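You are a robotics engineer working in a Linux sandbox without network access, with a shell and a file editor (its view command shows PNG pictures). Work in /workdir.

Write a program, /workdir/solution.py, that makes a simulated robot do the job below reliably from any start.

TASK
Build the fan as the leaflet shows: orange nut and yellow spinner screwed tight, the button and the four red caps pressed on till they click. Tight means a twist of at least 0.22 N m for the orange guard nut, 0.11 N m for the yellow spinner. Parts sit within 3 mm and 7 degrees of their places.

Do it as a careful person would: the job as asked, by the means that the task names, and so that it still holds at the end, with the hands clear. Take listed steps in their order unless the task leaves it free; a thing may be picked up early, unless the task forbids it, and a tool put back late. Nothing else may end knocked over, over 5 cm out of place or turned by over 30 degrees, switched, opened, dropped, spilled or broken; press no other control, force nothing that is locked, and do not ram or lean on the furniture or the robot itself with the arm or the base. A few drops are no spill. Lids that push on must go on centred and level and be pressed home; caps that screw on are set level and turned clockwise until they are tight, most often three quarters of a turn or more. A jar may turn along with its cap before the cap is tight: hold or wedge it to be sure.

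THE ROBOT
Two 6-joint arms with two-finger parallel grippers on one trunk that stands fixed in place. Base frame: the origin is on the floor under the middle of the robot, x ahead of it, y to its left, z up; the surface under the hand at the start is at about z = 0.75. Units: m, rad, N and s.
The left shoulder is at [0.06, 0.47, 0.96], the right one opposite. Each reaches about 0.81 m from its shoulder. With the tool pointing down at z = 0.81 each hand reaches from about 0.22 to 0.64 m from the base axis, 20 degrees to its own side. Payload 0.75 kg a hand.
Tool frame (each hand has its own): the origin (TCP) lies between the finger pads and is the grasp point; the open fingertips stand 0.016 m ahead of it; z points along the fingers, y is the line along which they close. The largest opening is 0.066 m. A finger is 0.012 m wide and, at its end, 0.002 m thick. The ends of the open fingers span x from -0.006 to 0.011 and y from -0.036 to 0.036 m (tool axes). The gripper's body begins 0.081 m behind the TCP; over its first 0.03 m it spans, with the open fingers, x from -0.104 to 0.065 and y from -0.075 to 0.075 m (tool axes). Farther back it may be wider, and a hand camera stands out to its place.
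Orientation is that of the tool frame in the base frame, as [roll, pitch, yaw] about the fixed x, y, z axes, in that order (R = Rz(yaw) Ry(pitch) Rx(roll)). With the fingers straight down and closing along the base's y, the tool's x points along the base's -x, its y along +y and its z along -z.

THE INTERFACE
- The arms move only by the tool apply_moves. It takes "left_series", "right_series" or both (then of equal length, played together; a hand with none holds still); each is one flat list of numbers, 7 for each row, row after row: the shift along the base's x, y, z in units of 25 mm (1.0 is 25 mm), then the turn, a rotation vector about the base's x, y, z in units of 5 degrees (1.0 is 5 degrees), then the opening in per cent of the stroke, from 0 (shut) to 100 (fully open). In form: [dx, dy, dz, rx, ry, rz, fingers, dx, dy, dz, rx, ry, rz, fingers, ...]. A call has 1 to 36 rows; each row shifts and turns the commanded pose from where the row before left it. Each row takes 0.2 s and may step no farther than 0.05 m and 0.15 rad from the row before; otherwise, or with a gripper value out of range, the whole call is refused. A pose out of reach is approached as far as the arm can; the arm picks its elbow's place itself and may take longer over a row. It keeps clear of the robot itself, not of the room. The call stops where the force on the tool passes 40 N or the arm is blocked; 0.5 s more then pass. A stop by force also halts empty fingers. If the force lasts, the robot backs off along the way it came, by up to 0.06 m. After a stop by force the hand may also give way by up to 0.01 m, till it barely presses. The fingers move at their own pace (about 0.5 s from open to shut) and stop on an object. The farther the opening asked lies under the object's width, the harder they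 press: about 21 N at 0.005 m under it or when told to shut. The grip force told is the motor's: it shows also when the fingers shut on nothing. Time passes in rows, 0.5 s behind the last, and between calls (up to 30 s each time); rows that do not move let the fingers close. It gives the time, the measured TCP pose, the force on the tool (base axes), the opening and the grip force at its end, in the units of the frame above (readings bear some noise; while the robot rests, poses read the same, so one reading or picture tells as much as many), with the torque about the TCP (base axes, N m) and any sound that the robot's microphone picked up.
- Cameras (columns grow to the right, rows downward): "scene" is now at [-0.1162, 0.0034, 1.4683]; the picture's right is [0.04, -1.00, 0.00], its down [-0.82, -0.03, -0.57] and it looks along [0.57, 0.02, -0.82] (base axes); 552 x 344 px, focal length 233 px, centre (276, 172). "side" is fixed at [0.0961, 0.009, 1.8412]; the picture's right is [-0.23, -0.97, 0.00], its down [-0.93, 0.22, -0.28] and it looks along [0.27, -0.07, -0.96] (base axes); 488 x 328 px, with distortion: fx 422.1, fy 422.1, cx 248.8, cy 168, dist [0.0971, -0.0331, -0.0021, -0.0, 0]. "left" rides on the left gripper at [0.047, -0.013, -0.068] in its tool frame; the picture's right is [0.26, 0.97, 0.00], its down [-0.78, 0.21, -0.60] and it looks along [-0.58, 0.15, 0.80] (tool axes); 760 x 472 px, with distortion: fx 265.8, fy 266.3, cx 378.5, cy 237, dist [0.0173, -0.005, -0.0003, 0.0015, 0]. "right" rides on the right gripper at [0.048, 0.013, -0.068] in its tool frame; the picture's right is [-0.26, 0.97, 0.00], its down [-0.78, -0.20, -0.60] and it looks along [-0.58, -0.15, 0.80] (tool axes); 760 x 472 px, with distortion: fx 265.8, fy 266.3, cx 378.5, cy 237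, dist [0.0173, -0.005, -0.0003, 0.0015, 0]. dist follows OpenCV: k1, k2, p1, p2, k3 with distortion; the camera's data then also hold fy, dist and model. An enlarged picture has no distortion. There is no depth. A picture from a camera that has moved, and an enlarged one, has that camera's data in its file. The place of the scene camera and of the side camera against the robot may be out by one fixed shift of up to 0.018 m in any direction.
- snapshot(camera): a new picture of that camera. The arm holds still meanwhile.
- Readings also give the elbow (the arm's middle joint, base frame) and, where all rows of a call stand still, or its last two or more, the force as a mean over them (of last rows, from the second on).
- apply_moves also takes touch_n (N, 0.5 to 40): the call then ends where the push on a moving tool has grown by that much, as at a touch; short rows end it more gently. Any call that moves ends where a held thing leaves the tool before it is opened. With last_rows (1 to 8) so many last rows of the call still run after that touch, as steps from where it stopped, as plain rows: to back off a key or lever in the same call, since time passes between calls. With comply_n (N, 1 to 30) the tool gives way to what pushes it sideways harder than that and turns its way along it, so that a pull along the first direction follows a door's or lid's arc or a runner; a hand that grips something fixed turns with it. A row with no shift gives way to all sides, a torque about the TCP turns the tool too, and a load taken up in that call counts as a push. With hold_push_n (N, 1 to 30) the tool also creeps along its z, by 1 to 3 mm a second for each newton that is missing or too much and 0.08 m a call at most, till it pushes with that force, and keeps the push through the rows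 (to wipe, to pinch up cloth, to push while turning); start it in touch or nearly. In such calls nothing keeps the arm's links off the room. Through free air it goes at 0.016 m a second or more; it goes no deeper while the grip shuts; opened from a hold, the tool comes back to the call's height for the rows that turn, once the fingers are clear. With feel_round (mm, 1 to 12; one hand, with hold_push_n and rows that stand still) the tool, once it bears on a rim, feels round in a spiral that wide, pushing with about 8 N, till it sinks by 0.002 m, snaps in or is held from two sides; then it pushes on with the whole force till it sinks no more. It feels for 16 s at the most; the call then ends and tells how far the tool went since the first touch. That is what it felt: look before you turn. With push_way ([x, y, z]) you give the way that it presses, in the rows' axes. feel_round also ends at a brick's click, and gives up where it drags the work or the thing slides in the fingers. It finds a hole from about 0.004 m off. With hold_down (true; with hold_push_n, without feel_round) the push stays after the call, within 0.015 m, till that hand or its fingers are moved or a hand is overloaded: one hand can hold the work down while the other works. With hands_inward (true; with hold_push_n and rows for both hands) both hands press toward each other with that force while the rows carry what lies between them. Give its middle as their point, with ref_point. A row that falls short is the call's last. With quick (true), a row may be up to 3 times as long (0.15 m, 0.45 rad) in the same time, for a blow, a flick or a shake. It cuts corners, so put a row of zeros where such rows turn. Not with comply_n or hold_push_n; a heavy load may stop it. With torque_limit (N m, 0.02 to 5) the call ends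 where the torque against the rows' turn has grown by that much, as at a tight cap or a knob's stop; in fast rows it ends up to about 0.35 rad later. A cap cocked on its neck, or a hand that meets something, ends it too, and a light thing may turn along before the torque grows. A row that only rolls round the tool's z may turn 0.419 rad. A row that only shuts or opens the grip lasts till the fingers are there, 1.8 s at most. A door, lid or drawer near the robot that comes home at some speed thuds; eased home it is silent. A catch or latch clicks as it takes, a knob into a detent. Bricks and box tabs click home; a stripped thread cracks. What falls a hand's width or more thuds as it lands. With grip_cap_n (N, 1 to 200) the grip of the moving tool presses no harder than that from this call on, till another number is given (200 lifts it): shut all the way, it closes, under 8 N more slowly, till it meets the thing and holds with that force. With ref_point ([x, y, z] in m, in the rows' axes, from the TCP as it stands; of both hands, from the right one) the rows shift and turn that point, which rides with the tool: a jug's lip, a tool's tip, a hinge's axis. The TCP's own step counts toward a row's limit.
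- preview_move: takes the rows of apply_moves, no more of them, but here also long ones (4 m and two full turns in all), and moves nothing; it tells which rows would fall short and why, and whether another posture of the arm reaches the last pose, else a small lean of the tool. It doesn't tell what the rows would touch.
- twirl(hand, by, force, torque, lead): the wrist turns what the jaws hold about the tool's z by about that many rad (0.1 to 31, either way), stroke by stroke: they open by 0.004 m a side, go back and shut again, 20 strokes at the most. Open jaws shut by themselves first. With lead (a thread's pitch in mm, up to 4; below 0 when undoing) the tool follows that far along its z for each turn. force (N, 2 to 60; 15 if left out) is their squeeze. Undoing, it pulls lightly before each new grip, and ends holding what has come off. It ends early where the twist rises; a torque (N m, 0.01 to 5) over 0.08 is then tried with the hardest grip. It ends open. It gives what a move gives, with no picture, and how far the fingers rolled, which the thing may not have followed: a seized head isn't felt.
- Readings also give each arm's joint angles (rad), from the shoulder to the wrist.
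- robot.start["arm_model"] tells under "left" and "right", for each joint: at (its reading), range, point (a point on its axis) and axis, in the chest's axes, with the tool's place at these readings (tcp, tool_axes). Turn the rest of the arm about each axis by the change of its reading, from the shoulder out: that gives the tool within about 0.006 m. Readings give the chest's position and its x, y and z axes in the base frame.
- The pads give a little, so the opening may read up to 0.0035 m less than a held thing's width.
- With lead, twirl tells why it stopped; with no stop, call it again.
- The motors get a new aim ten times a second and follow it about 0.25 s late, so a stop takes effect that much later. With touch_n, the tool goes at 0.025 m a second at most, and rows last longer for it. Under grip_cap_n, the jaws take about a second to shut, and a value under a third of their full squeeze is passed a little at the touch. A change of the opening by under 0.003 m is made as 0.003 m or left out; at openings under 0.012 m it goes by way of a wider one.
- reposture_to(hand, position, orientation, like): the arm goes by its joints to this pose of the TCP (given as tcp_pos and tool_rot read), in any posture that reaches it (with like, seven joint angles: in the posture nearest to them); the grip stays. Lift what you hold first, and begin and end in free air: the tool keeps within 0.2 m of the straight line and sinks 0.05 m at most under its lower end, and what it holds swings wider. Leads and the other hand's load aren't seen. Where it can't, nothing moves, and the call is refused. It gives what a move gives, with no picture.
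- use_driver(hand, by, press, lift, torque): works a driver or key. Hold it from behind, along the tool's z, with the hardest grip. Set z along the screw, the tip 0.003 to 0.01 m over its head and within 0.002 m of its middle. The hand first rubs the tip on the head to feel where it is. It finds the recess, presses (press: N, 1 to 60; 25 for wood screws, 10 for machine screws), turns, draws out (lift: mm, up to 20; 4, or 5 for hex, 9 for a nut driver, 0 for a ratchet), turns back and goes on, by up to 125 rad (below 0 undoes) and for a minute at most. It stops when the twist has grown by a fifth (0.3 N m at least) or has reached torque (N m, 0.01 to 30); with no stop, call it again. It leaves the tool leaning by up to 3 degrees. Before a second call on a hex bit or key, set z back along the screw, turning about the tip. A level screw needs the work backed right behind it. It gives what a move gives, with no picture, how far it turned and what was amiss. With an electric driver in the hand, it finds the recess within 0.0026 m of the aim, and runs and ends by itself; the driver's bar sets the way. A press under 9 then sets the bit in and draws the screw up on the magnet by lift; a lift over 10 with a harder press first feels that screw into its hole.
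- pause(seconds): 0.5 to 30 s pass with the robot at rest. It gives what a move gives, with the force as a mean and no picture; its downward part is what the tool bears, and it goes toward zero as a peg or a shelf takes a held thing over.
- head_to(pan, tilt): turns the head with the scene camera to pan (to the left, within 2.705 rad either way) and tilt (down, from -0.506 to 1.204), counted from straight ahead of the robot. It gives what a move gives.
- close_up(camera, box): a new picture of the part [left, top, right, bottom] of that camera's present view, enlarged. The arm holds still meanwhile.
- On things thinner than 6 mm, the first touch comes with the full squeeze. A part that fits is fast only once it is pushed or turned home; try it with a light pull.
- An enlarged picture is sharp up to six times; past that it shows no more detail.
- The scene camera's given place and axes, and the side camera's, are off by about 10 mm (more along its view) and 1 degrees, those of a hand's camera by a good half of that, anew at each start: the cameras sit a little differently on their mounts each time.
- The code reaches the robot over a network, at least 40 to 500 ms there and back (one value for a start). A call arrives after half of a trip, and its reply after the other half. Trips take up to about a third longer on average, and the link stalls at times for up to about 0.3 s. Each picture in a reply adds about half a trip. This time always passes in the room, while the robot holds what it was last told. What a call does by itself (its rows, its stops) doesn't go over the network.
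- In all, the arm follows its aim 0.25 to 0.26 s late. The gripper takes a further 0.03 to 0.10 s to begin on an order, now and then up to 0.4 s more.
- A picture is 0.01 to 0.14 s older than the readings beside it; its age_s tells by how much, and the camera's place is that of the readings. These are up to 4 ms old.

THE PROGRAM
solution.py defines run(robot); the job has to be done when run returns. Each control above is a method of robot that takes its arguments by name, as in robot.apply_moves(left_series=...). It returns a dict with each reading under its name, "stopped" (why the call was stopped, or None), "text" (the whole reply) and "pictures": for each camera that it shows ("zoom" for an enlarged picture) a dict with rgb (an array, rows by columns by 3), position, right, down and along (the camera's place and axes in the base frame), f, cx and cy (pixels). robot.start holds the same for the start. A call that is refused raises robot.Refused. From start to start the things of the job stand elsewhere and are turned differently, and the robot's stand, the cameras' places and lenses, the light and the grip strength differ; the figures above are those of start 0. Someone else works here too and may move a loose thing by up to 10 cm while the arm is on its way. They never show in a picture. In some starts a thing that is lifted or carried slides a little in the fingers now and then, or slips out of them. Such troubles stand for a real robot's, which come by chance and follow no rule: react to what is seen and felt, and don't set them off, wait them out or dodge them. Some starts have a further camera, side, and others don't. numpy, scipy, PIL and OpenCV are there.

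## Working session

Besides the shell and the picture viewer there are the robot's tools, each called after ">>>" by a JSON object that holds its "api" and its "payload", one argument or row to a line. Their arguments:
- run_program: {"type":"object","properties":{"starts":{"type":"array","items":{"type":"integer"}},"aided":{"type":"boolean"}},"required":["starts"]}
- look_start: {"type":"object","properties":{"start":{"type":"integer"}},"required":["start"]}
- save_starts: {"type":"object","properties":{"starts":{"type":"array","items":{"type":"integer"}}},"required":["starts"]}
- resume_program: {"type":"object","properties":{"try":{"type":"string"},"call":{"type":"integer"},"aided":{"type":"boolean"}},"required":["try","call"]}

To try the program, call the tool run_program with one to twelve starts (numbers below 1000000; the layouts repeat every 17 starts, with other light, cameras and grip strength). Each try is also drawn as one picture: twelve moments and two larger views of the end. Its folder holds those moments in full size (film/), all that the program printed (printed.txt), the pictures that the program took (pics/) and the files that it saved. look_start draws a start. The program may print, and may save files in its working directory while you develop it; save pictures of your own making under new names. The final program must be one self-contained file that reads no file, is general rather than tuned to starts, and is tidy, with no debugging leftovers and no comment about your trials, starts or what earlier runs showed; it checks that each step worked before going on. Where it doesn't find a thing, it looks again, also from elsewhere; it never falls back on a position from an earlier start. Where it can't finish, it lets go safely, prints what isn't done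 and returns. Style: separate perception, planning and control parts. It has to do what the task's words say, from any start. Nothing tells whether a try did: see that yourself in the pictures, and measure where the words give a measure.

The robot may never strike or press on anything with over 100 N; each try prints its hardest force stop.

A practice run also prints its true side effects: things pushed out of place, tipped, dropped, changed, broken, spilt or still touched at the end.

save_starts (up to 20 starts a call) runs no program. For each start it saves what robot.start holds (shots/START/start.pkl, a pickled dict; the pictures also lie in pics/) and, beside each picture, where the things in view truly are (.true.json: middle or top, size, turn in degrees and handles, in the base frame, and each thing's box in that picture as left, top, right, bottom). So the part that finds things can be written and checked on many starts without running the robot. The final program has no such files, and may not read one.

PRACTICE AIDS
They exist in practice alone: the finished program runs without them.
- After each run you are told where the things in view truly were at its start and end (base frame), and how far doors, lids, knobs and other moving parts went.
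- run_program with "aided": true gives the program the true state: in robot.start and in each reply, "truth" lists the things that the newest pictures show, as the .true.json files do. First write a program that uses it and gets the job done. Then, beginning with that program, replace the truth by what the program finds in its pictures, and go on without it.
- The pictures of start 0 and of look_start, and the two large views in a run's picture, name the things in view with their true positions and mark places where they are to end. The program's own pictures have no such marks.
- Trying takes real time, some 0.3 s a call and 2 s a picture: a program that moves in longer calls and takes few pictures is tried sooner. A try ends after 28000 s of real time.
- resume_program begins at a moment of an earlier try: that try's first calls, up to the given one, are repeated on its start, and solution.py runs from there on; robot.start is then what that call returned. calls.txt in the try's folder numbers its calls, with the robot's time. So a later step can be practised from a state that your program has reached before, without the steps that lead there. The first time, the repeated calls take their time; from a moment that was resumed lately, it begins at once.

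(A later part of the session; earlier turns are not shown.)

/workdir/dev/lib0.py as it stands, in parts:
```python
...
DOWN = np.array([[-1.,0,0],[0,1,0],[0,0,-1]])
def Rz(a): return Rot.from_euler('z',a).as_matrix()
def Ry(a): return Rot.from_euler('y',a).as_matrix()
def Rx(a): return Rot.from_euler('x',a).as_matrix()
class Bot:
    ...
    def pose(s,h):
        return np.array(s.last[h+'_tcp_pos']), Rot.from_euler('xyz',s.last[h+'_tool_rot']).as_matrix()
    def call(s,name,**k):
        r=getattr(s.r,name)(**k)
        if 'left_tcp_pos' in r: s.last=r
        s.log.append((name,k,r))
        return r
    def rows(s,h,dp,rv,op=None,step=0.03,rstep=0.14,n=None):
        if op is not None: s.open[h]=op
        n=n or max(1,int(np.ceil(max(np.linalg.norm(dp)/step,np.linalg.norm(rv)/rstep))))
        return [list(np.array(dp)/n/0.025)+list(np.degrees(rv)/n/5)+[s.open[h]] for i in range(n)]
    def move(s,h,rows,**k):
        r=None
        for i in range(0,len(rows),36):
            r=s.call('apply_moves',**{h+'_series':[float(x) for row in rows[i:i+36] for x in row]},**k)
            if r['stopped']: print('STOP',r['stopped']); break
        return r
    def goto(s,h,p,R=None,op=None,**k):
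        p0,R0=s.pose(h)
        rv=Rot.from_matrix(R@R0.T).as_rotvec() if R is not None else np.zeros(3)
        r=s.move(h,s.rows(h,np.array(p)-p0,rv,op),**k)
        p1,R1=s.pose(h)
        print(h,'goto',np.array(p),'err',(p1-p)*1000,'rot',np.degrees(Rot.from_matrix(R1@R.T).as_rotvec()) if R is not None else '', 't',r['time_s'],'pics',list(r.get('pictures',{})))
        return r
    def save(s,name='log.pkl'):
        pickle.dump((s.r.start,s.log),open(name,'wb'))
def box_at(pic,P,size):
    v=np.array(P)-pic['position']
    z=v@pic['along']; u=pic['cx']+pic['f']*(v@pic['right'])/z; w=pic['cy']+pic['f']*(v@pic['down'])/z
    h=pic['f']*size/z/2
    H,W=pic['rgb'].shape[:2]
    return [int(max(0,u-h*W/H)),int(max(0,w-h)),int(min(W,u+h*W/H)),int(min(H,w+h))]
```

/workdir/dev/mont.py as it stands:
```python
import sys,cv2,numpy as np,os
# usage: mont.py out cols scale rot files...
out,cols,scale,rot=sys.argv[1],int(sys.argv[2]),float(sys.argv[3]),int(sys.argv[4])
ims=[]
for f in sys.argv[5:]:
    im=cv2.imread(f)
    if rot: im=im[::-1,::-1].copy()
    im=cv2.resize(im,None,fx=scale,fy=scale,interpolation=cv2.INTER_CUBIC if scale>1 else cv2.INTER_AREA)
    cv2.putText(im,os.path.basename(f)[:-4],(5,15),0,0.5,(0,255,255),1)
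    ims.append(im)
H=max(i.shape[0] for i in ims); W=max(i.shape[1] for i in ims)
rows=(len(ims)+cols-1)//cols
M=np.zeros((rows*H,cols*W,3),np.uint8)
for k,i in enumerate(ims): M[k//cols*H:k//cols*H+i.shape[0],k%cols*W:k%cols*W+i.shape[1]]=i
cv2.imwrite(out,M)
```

>>> {"api": "run_program", "payload": {
  "starts": [0]
}}

```text
start 0: the program ran to its end; ended at 56 s after 50 calls; force stops 0; side effects: none; picture: runs/006_start0/film.png
truly, at the start (base frame, m): fan foot with motor middle [0.523, -0.029, 0.835], turned -69.0 degrees; rear guard middle [0.5, 0.31, 0.785], turned -90.0 degrees; blue propeller middle [0.37, 0.165, 0.771], turned -90.0 degrees; front guard middle [0.471, -0.379, 0.785], turned -17.0 degrees; black push button middle [0.455, -0.199, 0.766], turned 150.0 degrees; orange guard nut middle [0.57, -0.19, 0.764], turned 85.0 degrees; yellow spinner middle [0.291, -0.168, 0.768], turned 87.0 degrees; red guard cap middle [0.275, -0.148, 0.758], turned 86.0 degrees; red guard cap middle [0.311, -0.371, 0.766], turned 111.0 degrees; red guard cap middle [0.39, -0.234, 0.766], turned 35.0 degrees; red guard cap middle [0.314, -0.29, 0.766], turned 68.0 degrees; fan parts board middle [0.445, 0.01, 0.754], turned -90.0 degrees; desk fan leaflet middle [0.766, 0.008, 0.883], turned -95.0 degrees
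truly, at the end (base frame, m): fan foot with motor middle [0.523, -0.029, 0.835], turned -69.0 degrees; rear guard middle [0.5, 0.31, 0.785], turned -90.0 degrees; blue propeller middle [0.37, 0.165, 0.771], turned -90.0 degrees; front guard middle [0.471, -0.379, 0.785], turned -17.0 degrees; black push button middle [0.455, -0.199, 0.766], turned 150.0 degrees; orange guard nut middle [0.57, -0.19, 0.764], turned 85.0 degrees; yellow spinner middle [0.291, -0.168, 0.768], turned 87.0 degrees; red guard cap middle [0.275, -0.148, 0.758], turned 86.0 degrees; red guard cap middle [0.311, -0.371, 0.766], turned 111.0 degrees; red guard cap middle [0.39, -0.234, 0.766], turned 35.0 degrees; red guard cap middle [0.314, -0.29, 0.766], turned 68.0 degrees; fan parts board middle [0.445, 0.01, 0.754], turned -90.0 degrees; desk fan leaflet middle [0.766, 0.008, 0.883], turned -95.0 degrees
2] [-8.8, -8.4, -2.3] 13.6
0 1 [1.4 0.9 1.9] [-0.21  0.17 -0.09] [-10.7, -7.7, -1.7] 14.6
0 1 [2.2 0.2 2.4] [-0.21  0.29 -0.09] [-8.9, -8.0, -2.8] 15.5
0 1 [2.7 0.6 2.3] [-0.21  0.17 -0.09] [-9.5, -7.4, -1.9] 16.5
0 -1 [2.5 0.9 2.3] [-0.21  0.17 -0.09] [-8.1, -6.7, -2.0] 17.4
0 -1 [2.6 0.9 2.3] [-0.21  0.17 -0.09] [-5.0, -3.8, -0.9] 18.4
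0 -1 [2.8 1.1 2.3] [-0.09  0.17 -0.09] [1.8, 1.7, 1.2] 19.4
0 -1 [2.9 1.1 2.1] [-0.09  0.11 -0.09] [4.0, 3.7, 2.3] 20.4
0 -1 [2.5 0.8 1.5] [-0.21  0.17 -0.09] [5.7, 5.6, 2.0] 21.4
0 -1 [2.3 0.3 0.8] [-0.21  0.29 -0.09] [6.6, 5.8, 2.3] 22.3
0 -1 [ 1.9  0.1 -0.5] [-0.26  0.4  -0.09] [3.8, 2.4, 0.2] 23.3
1 1 [ 1.8  0.1 -0.5] [-0.26  0.4  -0.09] [5.0, 2.2, 1.8] 24.2
1 1 [ 1.5  0.4 -0.5] [-0.26  0.4  -0.09] [1.0, 0.7, -0.1] 25.2
1 1 [ 0.2  1.6 -0.5] [-0.26  0.4   0.09] [-3.1, -2.6, -1.1] 26.1
1 1 [-0.4  1.8 -0.2] [-0.44  0.52  0.04] [-5.7, -5.5, -2.0] 27.1
1 1 [-1.2  2.6  0. ] [-0.44  0.52  0.04] [-6.3, -6.1, -2.0] 28.2
1 1 [-0.9  3.3  0.7] [-0.26  0.4   0.03] [-8.1, -8.1, -1.8] 29.2
1 1 [-1.2  5.1  2.1] [-0.21  0.23 -0.03] [-8.6, -9.7, -2.2] 30.2
1 -1 [-1.2  5.4  2.1] [-0.21  0.23 -0.03] [-3.2, -5.0, -0.6] 31.1
1 -1 [-1.2  5.4  2.1] [-0.09  0.23 -0.03] [-0.5, -1.1, 1.6] 32.1
1 -1 [-1.1  5.6  2. ] [-0.09  0.23 -0.03] [2.1, 1.7, 1.7] 33.1
1 -1 [-1.1  5.5  1.9] [-0.09  0.23 -0.03] [3.5, 3.0, 0.8] 34.0
1 -1 [-1.9  4.5 -0.6] [-0.32  0.4   0.02] [6.8, 5.9, 2.0] 35.0
1 -1 [-2.4  4.  -1.6] [-0.38  0.52  0.03] [7.4, 7.3, 1.9] 36.0
1 -1 [-2.   2.7 -2.1] [-0.49  0.57 -0.09] [7.0, 7.5, 2.4] 37.0
2 1 [-2.   2.4 -2.3] [-0.49  0.57 -0.2 ] [7.5, 8.0, 0.8] 38.0
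2 1 [-2.1  2.3 -2.3] [-0.49  0.57 -0.2 ] [7.7, 6.3, -0.3] 38.9
2 1 [-2.5  1.8 -2.2] [-0.61  0.69 -0.2 ] [2.4, 3.0, -2.2] 39.9
2 1 [-3.1  1.2 -2.2] [-0.78  0.92 -0.2 ] [-2.3, -1.1, -3.5] 40.8
2 1 [-3.4  0.9 -1.8] [-0.78  1.03 -0.2 ] [-2.7, -2.2, -4.6] 41.7
2 1 [-3.   0.9 -1.6] [-0.78  1.03 -0.2 ] [-0.6, 0.4, -4.9] 42.7
2 1 [-3.4  0.5 -0.3] [-0.89  1.09 -0.2 ] [-2.1, -1.3, -4.8] 43.6
2 -1 [-3.3  0.6  0. ] [-0.89  1.09 -0.2 ] [-2.2, -1.4, -4.0] 44.6
2 -1 [-3.2  0.8  0.3] [-0.89  0.98 -0.2 ] [-1.2, -1.0, -2.8] 45.5
2 -1 [-2.6  1.2  0.6] [-0.72  0.8  -0.2 ] [-0.4, -0.8, -2.1] 46.5
2 -1 [-2.   1.8  0.4] [-0.49  0.69 -0.2 ] [2.4, 5.0, 0.1] 47.5
2 -1 [-1.6  2.   0.4] [-0.38  0.52 -0.2 ] [3.5, 4.2, 0.3] 48.5
2 -1 [-1.2  2.4  0.7] [-0.32  0.4  -0.2 ] [5.8, 6.1, 1.1] 49.4
2 -1 [-1.2  2.2  0. ] [-0.32  0.4  -0.2 ] [6.8, 6.5, 1.5] 50.4
pause [-1.5  1.8 -0.3] [-0.32  0.4  -0.2 ] [4.4, 4.8, 0.6] 56.2
```

```bash
cd /workdir; R=$(ls -d runs/*|tail -1); head -24 $R/printed.txt
```

```text
left goto [0.3  0.33 1.05] err [ 0.6 -1.2  7.7] rot [-0.778  -0.2317  0.3762] t 3.0 pics []
right goto [ 0.42 -0.15  0.95] err [-3.2 -3.6 -2.5] rot [-0.4922  0.5158 -0.0211] t 5.0 pics []
right goto [ 0.42 -0.15  0.95] err [ 1.1  1.  -1.1] rot [ 0.2057 -0.2293 -0.0908] t 6.0 pics []
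right goto [ 0.42 -0.15  0.95] err [ 1.5  1.5 -1.2] rot [ 0.3202 -0.2867 -0.0905] t 6.9 pics []
right goto [ 0.42 -0.15  0.95] err [-1.2 -0.8 -1.1] rot [-0.3776  0.4011 -0.022 ] t 7.8 pics []
zero [-1.3 -0.7 -1. ] [-0.38  0.4  -0.02] [-5.0, -4.4, -2.3] 8.8
zero [-1.2 -0.6 -0.9] [-0.38  0.4  -0.02] [-3.7, -4.5, -2.3] 9.7
0 1 [-1.4 -0.7 -0.8] [-0.38  0.4  -0.02] [-6.3, -4.9, -3.7] 10.7
0 1 [-1.1 -0.5  0.1] [-0.38  0.4  -0.02] [-7.7, -5.6, -2.9] 11.7
0 1 [-0.5  0.4  1.4] [-0.21  0.29  0.02] [-9.6, -8.2, -2.1] 12.7
0 1 [0.  0.7 2.1] [-0.21  0.17  0.02] [-8.8, -8.4, -2.3] 13.6
0 1 [1.4 0.9 1.9] [-0.21  0.17 -0.09] [-10.7, -7.7, -1.7] 14.6
0 1 [2.2 0.2 2.4] [-0.21  0.29 -0.09] [-8.9, -8.0, -2.8] 15.5
0 1 [2.7 0.6 2.3] [-0.21  0.17 -0.09] [-9.5, -7.4, -1.9] 16.5
0 -1 [2.5 0.9 2.3] [-0.21  0.17 -0.09] [-8.1, -6.7, -2.0] 17.4
0 -1 [2.6 0.9 2.3] [-0.21  0.17 -0.09] [-5.0, -3.8, -0.9] 18.4
0 -1 [2.8 1.1 2.3] [-0.09  0.17 -0.09] [1.8, 1.7, 1.2] 19.4
0 -1 [2.9 1.1 2.1] [-0.09  0.11 -0.09] [4.0, 3.7, 2.3] 20.4
0 -1 [2.5 0.8 1.5] [-0.21  0.17 -0.09] [5.7, 5.6, 2.0] 21.4
0 -1 [2.3 0.3 0.8] [-0.21  0.29 -0.09] [6.6, 5.8, 2.3] 22.3
0 -1 [ 1.9  0.1 -0.5] [-0.26  0.4  -0.09] [3.8, 2.4, 0.2] 23.3
1 1 [ 1.8  0.1 -0.5] [-0.26  0.4  -0.09] [5.0, 2.2, 1.8] 24.2
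1 1 [ 1.5  0.4 -0.5] [-0.26  0.4  -0.09] [1.0, 0.7, -0.1] 25.2
1 1 [ 0.2  1.6 -0.5] [-0.26  0.4   0.09] [-3.1, -2.6, -1.1] 26.1
```

```bash
cd /workdir; cat > dev/e5.py <<'EOF'
def run(robot):
    b=Bot(robot)
    h='right'
    r=b.goto('left',[0.3,0.33,1.05],DOWN)
    P=np.array([0.33,-0.2,1.0])
    b.call('head_to',pan=-0.3,tilt=0.7)
    for yaw,pitch,op in ((0,0,100),(np.pi/2,0,100),(np.pi/2,0.6,100),(-np.pi/2,0,0),(-np.pi+0.3,0,30)):
        r=b.goto(h,P,Rz(yaw)@Ry(pitch*0)@Rx(pitch)@DOWN,op=op)
        pic=b.call('snapshot',camera='scene')['pictures']['scene']
        b.call('close_up',camera='scene',box=box_at(pic,P+[0,0,0.08],0.25))
    r=b.goto(h,P,Rz(-1)@DOWN,op=op)
    r=b.goto(h,[0.35,-0.08,0.95],DOWN,op=100)
    r=b.goto('left',[0.35,0.13,1.0],Rz(-np.pi/2)@Ry(-0.95)@DOWN)
    pic=b.call('snapshot',camera='left')['pictures']['left']
    b.call('close_up',camera='left',box=box_at(pic,np.array([0.35,-0.08,0.95])+[0,0,0.04],0.2))
    for op in (100,75,50,25,10,0):
        r=b.move(h,[[0]*6+[op]]*3); print(op,r['right_opening'],r['right_finger_force'])
        b.call('snapshot',camera='right')
    b.save()
EOF
cat dev/lib0.py dev/e5.py > solution.py
```

```text
(no output)
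```

>>> {"api": "run_program", "payload": {
  "starts": [0],
  "aided": true
}}

```text
start 0: the program ran to its end; ended at 43 s after 34 calls; force stops 0; side effects: none; picture: runs/007_start0/film.png
truly, at the start (base frame, m): fan foot with motor middle [0.523, -0.029, 0.835], turned -69.0 degrees; rear guard middle [0.5, 0.31, 0.785], turned -90.0 degrees; blue propeller middle [0.37, 0.165, 0.771], turned -90.0 degrees; front guard middle [0.471, -0.379, 0.785], turned -17.0 degrees; black push button middle [0.455, -0.199, 0.766], turned 150.0 degrees; orange guard nut middle [0.57, -0.19, 0.764], turned 85.0 degrees; yellow spinner middle [0.291, -0.168, 0.768], turned 87.0 degrees; red guard cap middle [0.275, -0.148, 0.758], turned 86.0 degrees; red guard cap middle [0.311, -0.371, 0.766], turned 111.0 degrees; red guard cap middle [0.39, -0.234, 0.766], turned 35.0 degrees; red guard cap middle [0.314, -0.29, 0.766], turned 68.0 degrees; fan parts board middle [0.445, 0.01, 0.754], turned -90.0 degrees; desk fan leaflet middle [0.766, 0.008, 0.883], turned -95.0 degrees
truly, at the end (base frame, m): fan foot with motor middle [0.523, -0.029, 0.835], turned -69.0 degrees; rear guard middle [0.5, 0.31, 0.785], turned -90.0 degrees; blue propeller middle [0.37, 0.165, 0.771], turned -90.0 degrees; front guard middle [0.471, -0.379, 0.785], turned -17.0 degrees; black push button middle [0.455, -0.199, 0.766], turned 150.0 degrees; orange guard nut middle [0.57, -0.19, 0.764], turned 85.0 degrees; yellow spinner middle [0.291, -0.168, 0.768], turned 87.0 degrees; red guard cap middle [0.275, -0.148, 0.758], turned 86.0 degrees; red guard cap middle [0.311, -0.371, 0.766], turned 111.0 degrees; red guard cap middle [0.39, -0.234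, 0.766], turned 35.0 degrees; red guard cap middle [0.314, -0.29, 0.766], turned 68.0 degrees; fan parts board middle [0.445, 0.01, 0.754], turned -90.0 degrees; desk fan leaflet middle [0.766, 0.008, 0.883], turned -95.0 degrees
left goto [0.3  0.33 1.05] err [ 0.3 -1.4  7.5] rot [-0.4921 -0.1157  0.2626] t 3.1 pics []
right goto [ 0.33 -0.2   1.  ] err [ 0.7 -1.2  4.4] rot [ 0.3782 -0.2858  0.2068] t 5.9 pics []
right goto [ 0.33 -0.2   1.  ] err [-2.2 -0.2 -2.8] rot [-0.1077  1.1233 -0.7003] t 9.8 pics []
right goto [ 0.33 -0.2   1.  ] err [-0.8  0.4 -1.9] rot [-0.4014 -0.1946 -0.1829] t 12.3 pics []
right goto [ 0.33 -0.2   1.  ] err [-1.3 -1.9 -0.4] rot [-1.6156  1.3959  0.9086] t 18.3 pics []
right goto [ 0.33 -0.2   1.  ] err [ 1.8  0.5 -0.4] rot [-1.0097  1.1424 32.8313] t 21.0 pics []
right goto [ 0.33 -0.2   1.  ] err [-0.1  2.7 -3.5] rot [-0.1139  1.4613 -0.5418] t 24.6 pics []
right goto [ 0.35 -0.08  0.95] err [-2.  -5.4  1.4] rot [ 0.0967  1.2601 -0.4933] t 26.9 pics []
left goto [0.35 0.13 1.  ] err [-3.8  2.  -3.2] rot [ 0.109   1.0883 -0.9333] t 30.3 pics []
100 0.0658 0.0
75 0.05 0.0
50 0.0329 0.0
25 0.0168 0.1
10 0.0056 0.1
0 0.0 16.7
```

```bash
cd /workdir; R=$(ls -d runs/*|tail -1); Z=($R/pics/*zoom.png); python3 dev/mont.py tmp/m.png 3 0.9 0 ${Z[@]:0:6};  Z=($R/pics/0*_right.png); python3 dev/mont.py tmp/m2.png 3 0.6 0 ${Z[@]:1:6}; 
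```

```text
(no output)
```

View /workdir/tmp/m.png

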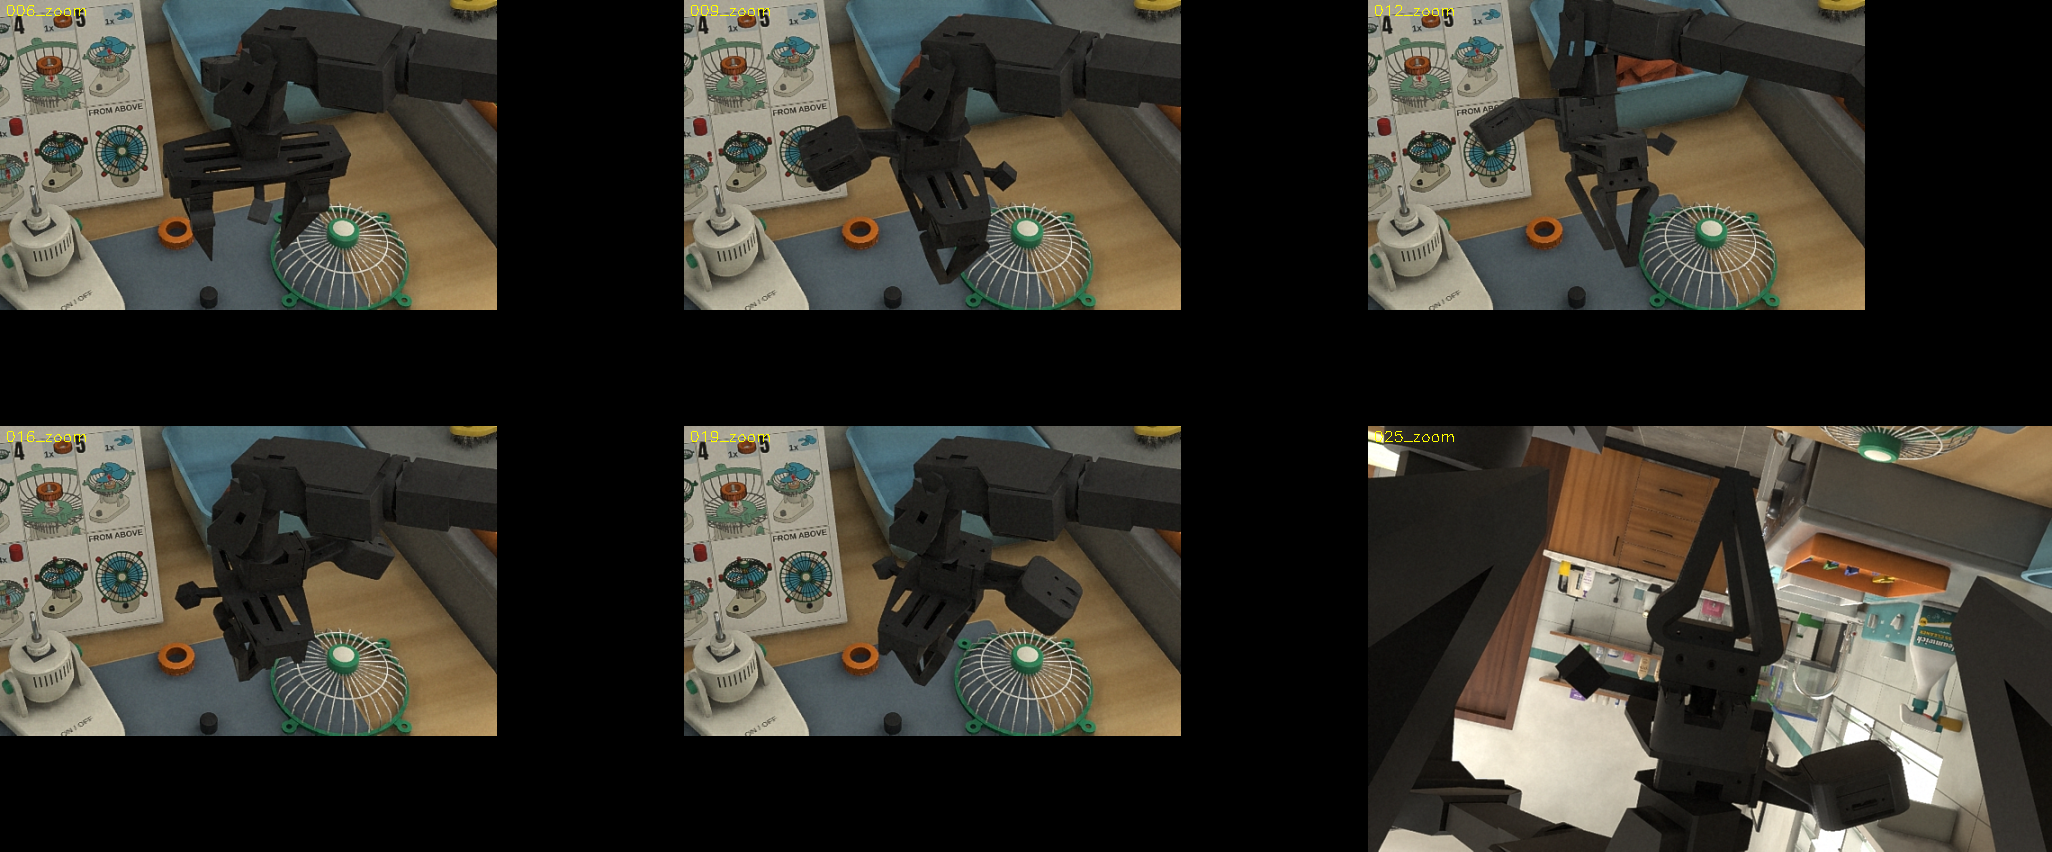

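View /workdir/tmp/m2.png

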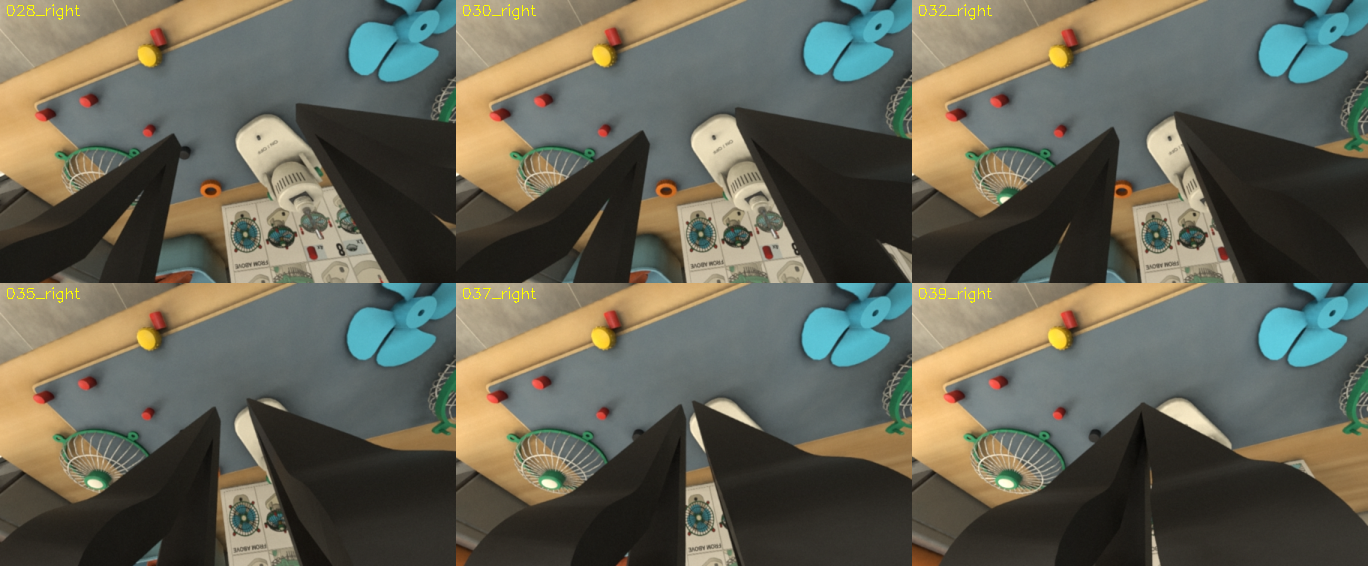

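```bash
cd /workdir; cat > dev/e6.py <<'EOF'
def run(robot):
    b=Bot(robot)
    T={}
    for t in robot.start['truth']: T.setdefault(t['name'],[]).append(t)
    def c(n,i=0): return np.array(T[n][i]['centre'])
    b.cmd={h:b.pose(h) for h in ('left','right')}
    def go(h,p,R):
        p0,R0=b.cmd[h]
        r=b.move(h,b.rows(h,np.array(p)-p0,Rot.from_matrix(R@R0.T).as_rotvec())+[[0]*6+[100]]*2)
        b.cmd[h]=(np.array(p),R); r['cmd']=dict(b.cmd)
        print(h,np.round(p,3),np.round((b.pose(h)[0]-p)*1000,1),np.round(np.degrees(Rot.from_matrix(b.pose(h)[1]@R.T).as_rotvec()),1))
    go('left',[0.3,0.33,1.05],DOWN)
    go('right',[0.3,-0.35,1.05],DOWN)
    b.call('snapshot',camera='scene')
    def view(h,P,yaw,pitch,dist,size):
        R=Rz(yaw)@Ry(-pitch)@DOWN
        d=R@np.array([-0.42,0,0.91]); cam=P-d*dist
        p=cam-R@np.array([0.047,0,-0.068])
        go(h,p,R)
        pic=b.call('snapshot',camera=h)['pictures'][h]
        if size: b.call('close_up',camera=h,box=box_at(pic,P,size))
    G=c('rear guard')
    for yaw,pitch,dist in ((0,0,.22),(0,-.3,.22),(0,0.5,.22),(-.6,0.7,.22),(-.8,0,.2),(-1.5,0,.22),(-1.5,0.4,.22),(-2.2,-0.2,.22),(-1,0,.3),(0.7,0,.22),(1.4,-0.2,.22),(0.3,0.2,.18)):
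        view('left',G,yaw,pitch,dist,0.2)
    G=c('blue propeller')
    for yaw,pitch,dist in ((0,0,.2),(0,-.3,.2),(-.8,0.5,.18),(-1.5,0,.2)):
        view('left',G,yaw,pitch,dist,0.14)
    go('left',[0.3,0.33,1.05],Rz(-.5)@DOWN)
    G=c('front guard')
    for yaw,pitch,dist in ((0,0,.22),(0,-.3,.22),(0,0.7,.22),(.6,0.5,.22),(.8,0,.2),(1.5,0,.22),(2.2,-0.2,.22),(1,0,.3),(-0.7,0,.22),(-1.4,-0.2,.22),(-2.0,-0.2,.22),(-0.3,0.2,.18)):
        view('right',G,yaw,pitch,dist,0.2)
    go('right',[0.35,-0.25,1.05],Rz(.5)@DOWN)
    G=c('fan foot with motor')
    for yaw,pitch,dist in ((0.7,0,.25),(0.1,0.1,.25),(0.2,0.6,.25),(1.4,0.6,.25),(1.5,0.1,.25),(1.0,0.8,.22)):
        view('right',G,yaw,pitch,dist,0.2)
        pic=b.log[-2][2]['pictures']['right']
        b.call('close_up',camera='right',box=box_at(pic,G+[0.04,0,0.045],0.09))
    go('right',[0.3,-0.35,1.05],DOWN)
    for yaw,pitch,dist in ((-0.7,0,.25),(-0.2,0.6,.25),(-1.4,0.6,.25),(-1.5,0.1,.25)):
        view('left',G,yaw,pitch,dist,0.2)
        pic=b.log[-2][2]['pictures']['left']
        b.call('close_up',camera='left',box=box_at(pic,G+[0.04,0,0.045],0.09))
    b.save()
EOF
cat dev/lib0.py dev/e6.py > solution.py
```

```text
(no output)
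```

>>> {"api": "run_program", "payload": {
  "starts": [16],
  "aided": true
}}

```text
start 16: the program ran to its end; ended at 161 s after 130 calls; force stops 0; side effects: none; picture: runs/008_start16/film.png
truly, at the start (base frame, m): fan foot with motor middle [0.456, 0.011, 0.835], turned -90.0 degrees; rear guard middle [0.5, 0.31, 0.785], turned -90.0 degrees; blue propeller middle [0.37, 0.165, 0.771], turned -90.0 degrees; front guard middle [0.539, -0.327, 0.785], turned -7.0 degrees; black push button middle [0.328, -0.014, 0.766], turned 74.0 degrees; orange guard nut middle [0.607, -0.137, 0.763], turned 80.0 degrees; yellow spinner middle [0.35, -0.153, 0.768], turned 159.0 degrees; red guard cap middle [0.313, 0.028, 0.766], turned 91.0 degrees; red guard cap middle [0.387, -0.426, 0.759], turned 113.0 degrees; red guard cap middle [0.376, -0.272, 0.766], turned -94.0 degrees; red guard cap middle [0.306, -0.22, 0.766], turned -36.0 degrees; fan parts board middle [0.445, 0.01, 0.754], turned -90.0 degrees; desk fan leaflet middle [0.753, -0.025, 0.883], turned -90.0 degrees
truly, at the end (base frame, m): fan foot with motor middle [0.456, 0.011, 0.835], turned -90.0 degrees; rear guard middle [0.5, 0.31, 0.785], turned -90.0 degrees; blue propeller middle [0.37, 0.165, 0.771], turned -90.0 degrees; front guard middle [0.539, -0.327, 0.785], turned -7.0 degrees; black push button middle [0.328, -0.014, 0.766], turned 74.0 degrees; orange guard nut middle [0.607, -0.137, 0.763], turned 80.0 degrees; yellow spinner middle [0.35, -0.153, 0.768], turned 159.0 degrees; red guard cap middle [0.313, 0.028, 0.766], turned 91.0 degrees; red guard cap middle [0.387, -0.426, 0.759], turned 113.0 degrees; red guard cap middle [0.376,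 -0.272, 0.766], turned -94.0 degrees; red guard cap middle [0.306, -0.22, 0.766], turned -36.0 degrees; fan parts board middle [0.445, 0.01, 0.754], turned -90.0 degrees; desk fan leaflet middle [0.753, -0.025, 0.883], turned -90.0 degrees; clothes peg jaw middle [0.5, -0.679, 0.86], turned to -0.0 degrees (shut 0.0, open 18.0); clothes peg middle [0.511, -0.679, 0.86], turned -89.0 degrees; clothes peg jaw middle [0.538, -0.679, 0.86], turned to -0.0 degrees (shut 0.0, open 18.0)
truly, parts that move: clothes peg jaw turns from 0 (shut) to 18 (open) degrees: -0 at the start, -0 to -0 on the way, -0 at the end; clothes peg jaw turns from 0 (shut) to 18 (open) degrees: -0 at the start, -0 to -0 on the way, -0 at the end; clothes peg jaw turns from 0 (shut) to 18 (open) degrees: -0 at the start, -0 to -0 on the way, -0 at the end; clothes peg jaw turns from 0 (shut) to 18 (open) degrees: -0 at the start, -0 to -0 on the way, -0 at the end
7 0.31  0.879] [-0.2  2.3  3.7] [-0.1  0.5 -0.5]
left [0.401 0.378 0.857] [ -4.3 -33.2  14.9] [ 1.   6.  14.7]
left [0.474 0.337 0.899] [ -5.1 -28.5  14.5] [ 8.9 -1.7 13.5]
left [0.497 0.355 0.917] [ -6.5 -33.6   3.8] [ 5.8 -5.4 13. ]
left [0.493 0.403 0.889] [ -3.9 -33.9   9.1] [ 4.8  0.1 14.9]
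left [0.511 0.325 0.924] [ -5.1 -30.1  12.8] [-2.2 -9.6 11.8]
left [0.457 0.376 0.99 ] [ -2.4 -35.1   7.4] [ 8.9 -2.6 12.2]
left [0.465 0.281 0.917] [ -2.3 -29.6  14.7] [ 4.1  9.3 13. ]
left [0.497 0.292 0.924] [ -3.  -34.   14.5] [-1.7 11.8 10.9]
left [0.455 0.296 0.873] [ -3.1 -30.5   8.1] [ 4.4  6.9 14.9]
left [0.333 0.165 0.885] [ -2.6 -28.1  14.5] [ 8.8  4.6 13.4]
left [0.368 0.165 0.891] [ -4.1 -30.7  15.3] [12.5  4.8 10.1]
left [0.321 0.216 0.841] [ -1.3 -28.6  12.7] [ 4.9  3.4 15.5]
left [0.367 0.202 0.885] [ -6.  -30.9  14.8] [ 5.7 -6.6 13.1]
left [0.3  0.33 1.05] [ -0.7 -33.9  11.3] [10.2  1.3 12.4]
right [ 0.494 -0.327  0.917] [-7.1 -0.5 -1.9] [0.3 0.8 0. ]
right [ 0.535 -0.327  0.925] [-4.6 -0.1 -2.9] [ 0.1  0.5 -0.5]
right [ 0.419 -0.327  0.857] [-2.  -2.6 -1.8] [0.  0.4 0.6]
right [ 0.454 -0.385  0.879] [-31.7  36.  -22.6] [  1.7  -5.9 -21.6]
right [ 0.513 -0.354  0.899] [-27.3  33.3 -17.3] [ -3.3 -13.2 -19.2]
right [ 0.536 -0.372  0.917] [-29.8  38.3 -26.8] [  6.2 -10.8 -19. ]
right [ 0.55  -0.342  0.924] [-28.   35.  -18.6] [ 15.3  -6.5 -16.3]
right [ 0.496 -0.393  0.99 ] [-23.9  41.4 -20.8] [ -0.3 -13.4 -17.8]
right [ 0.504 -0.298  0.917] [-26.8  35.6 -17.3] [-15.3   2.8 -18.2]
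right [ 0.536 -0.309  0.924] [-27.1  38.7 -18. ] [-11.6  15.  -15.4]
right [ 0.547 -0.31   0.924] [-26.6  39.3 -27.7] [ -2.1  19.3 -15.6]
right [ 0.494 -0.313  0.873] [-24.8  36.2 -23.2] [-11.4  -4.  -21.4]
right [ 0.35 -0.25  1.05] [-22.9  36.8 -23.3] [ -8.8 -12.1 -19. ]
right [ 0.412 -0.026  0.994] [-27.1  21.6 -17. ] [ -5.3 -13.5 -20. ]
right [0.383 0.004 0.988] [ -2.   -6.7 -11. ] [-10.4  -5.8  11.2]
right [ 0.321 -0.016  0.934] [ -2.3  -7.1 -17.8] [-14.3  -7.3   4.8]
right [ 0.433 -0.125  0.934] [ -7.6  -7.4 -10.8] [  2.4 -13.4   4.4]
right [ 0.451 -0.062  0.988] [ -3.4  -8.3 -11.8] [ 4.2 -8.9 11. ]
right [ 0.388 -0.095  0.895] [-2.  -8.2 -9. ] [ -4.  -14.6   2.1]
right [ 0.3  -0.35  1.05] [ -5.5  -4.  -10.3] [-9.5 -4.2 12.2]
left [0.412 0.048 0.994] [-18.5  18.8  22.3] [ 9.8 -1.2 15.7]
left [0.321 0.038 0.934] [-19.5  18.3  15.6] [ 0.6  5.3 16.9]
left [0.433 0.147 0.934] [-25.3  18.3  22.3] [ 4.9  3.7 17. ]
left [0.451 0.084 0.988] [-22.   18.9  21.4] [ 6.  -5.  15.6]
```

```bash
cd /workdir; R=$(ls -d runs/*|tail -1); Z=($R/pics/*zoom.png); echo ${#Z[@]}; python3 dev/mont.py tmp/m.png 6 0.42 1 ${Z[@]:0:48}; cat runs/003_start0/pics/003_zoom.json runs/003_start0/pics/000_scene.json
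```

```text
48
{"position": [-0.1162, 0.0034, 1.4683], "right": [0.0371, -0.9993, 0.0], "down": [-0.82, -0.0305, -0.5715], "along": [0.5711, 0.0212, -0.8206], "f": 844.6, "cx": 234.4, "cy": 478.0, "age_s": 0.028}{"position": [-0.1162, 0.0034, 1.4683], "right": [0.0372, -0.9993, 0.0], "down": [-0.82, -0.0305, -0.5715], "along": [0.5711, 0.0212, -0.8206], "f": 233.3, "cx": 276.0, "cy": 172.0, "age_s": 0.027}
```

View /workdir/tmp/m.png

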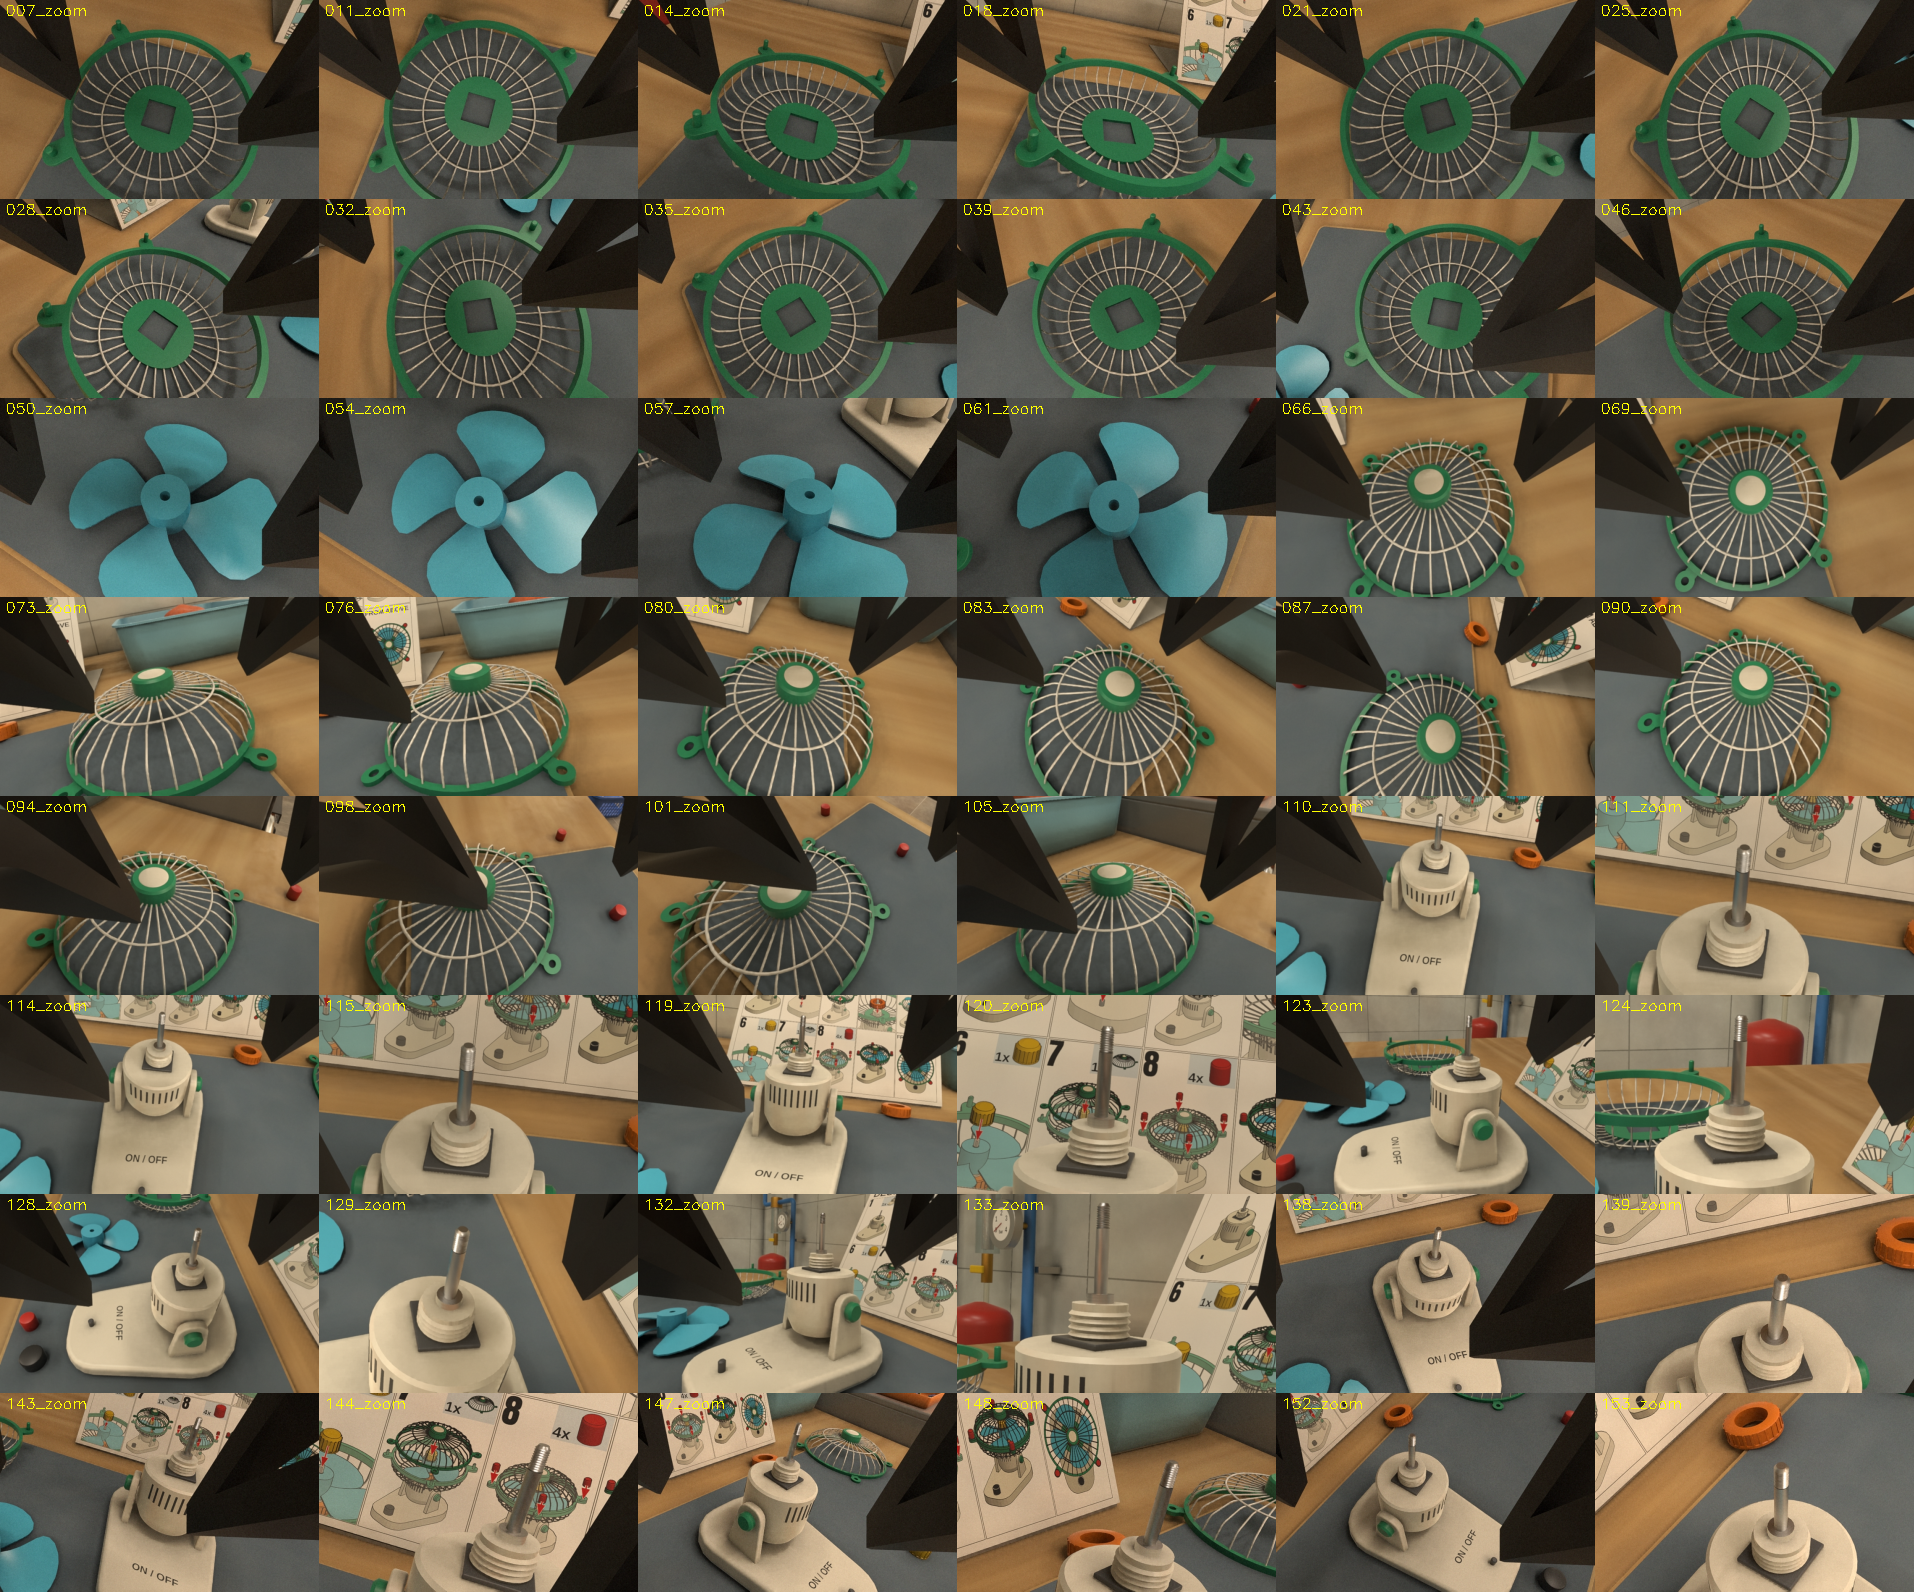

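```bash
cd /workdir; python3 - <<'EOF'
import pickle
st,log=pickle.load(open('runs/008_start16/log.pkl','rb'))
seen=set()
for i,(n,k,r) in enumerate(log):
    for line in r['text'].split('\n'):
        key=line.split(':')[0][:30]
        if n=='apply_moves' and key not in seen: seen.add(key); print(i,line[:400], '|', r['stopped']) if i>0 else None
EOF
R=runs/008_start16/pics; python3 dev/mont.py tmp/m.png 2 1 1 $R/123_zoom.png $R/124_zoom.png $R/128_zoom.png $R/133_zoom.png $R/018_zoom.png $R/076_zoom.png
```

```text
1 right joints allow a turn about the tool's z of: [2.443, -3.491] | None
12 left hand out of reach, approached as far as the arm can: row 3 (row 3: the arm can't take that pose from this posture; short by 0.005 m and 0.035 rad) | None
61 right hand out of reach, approached as far as the arm can: row 2 (row 2: the arm can't take that pose from this posture; short by 0.005 m and 0.035 rad) | None
```

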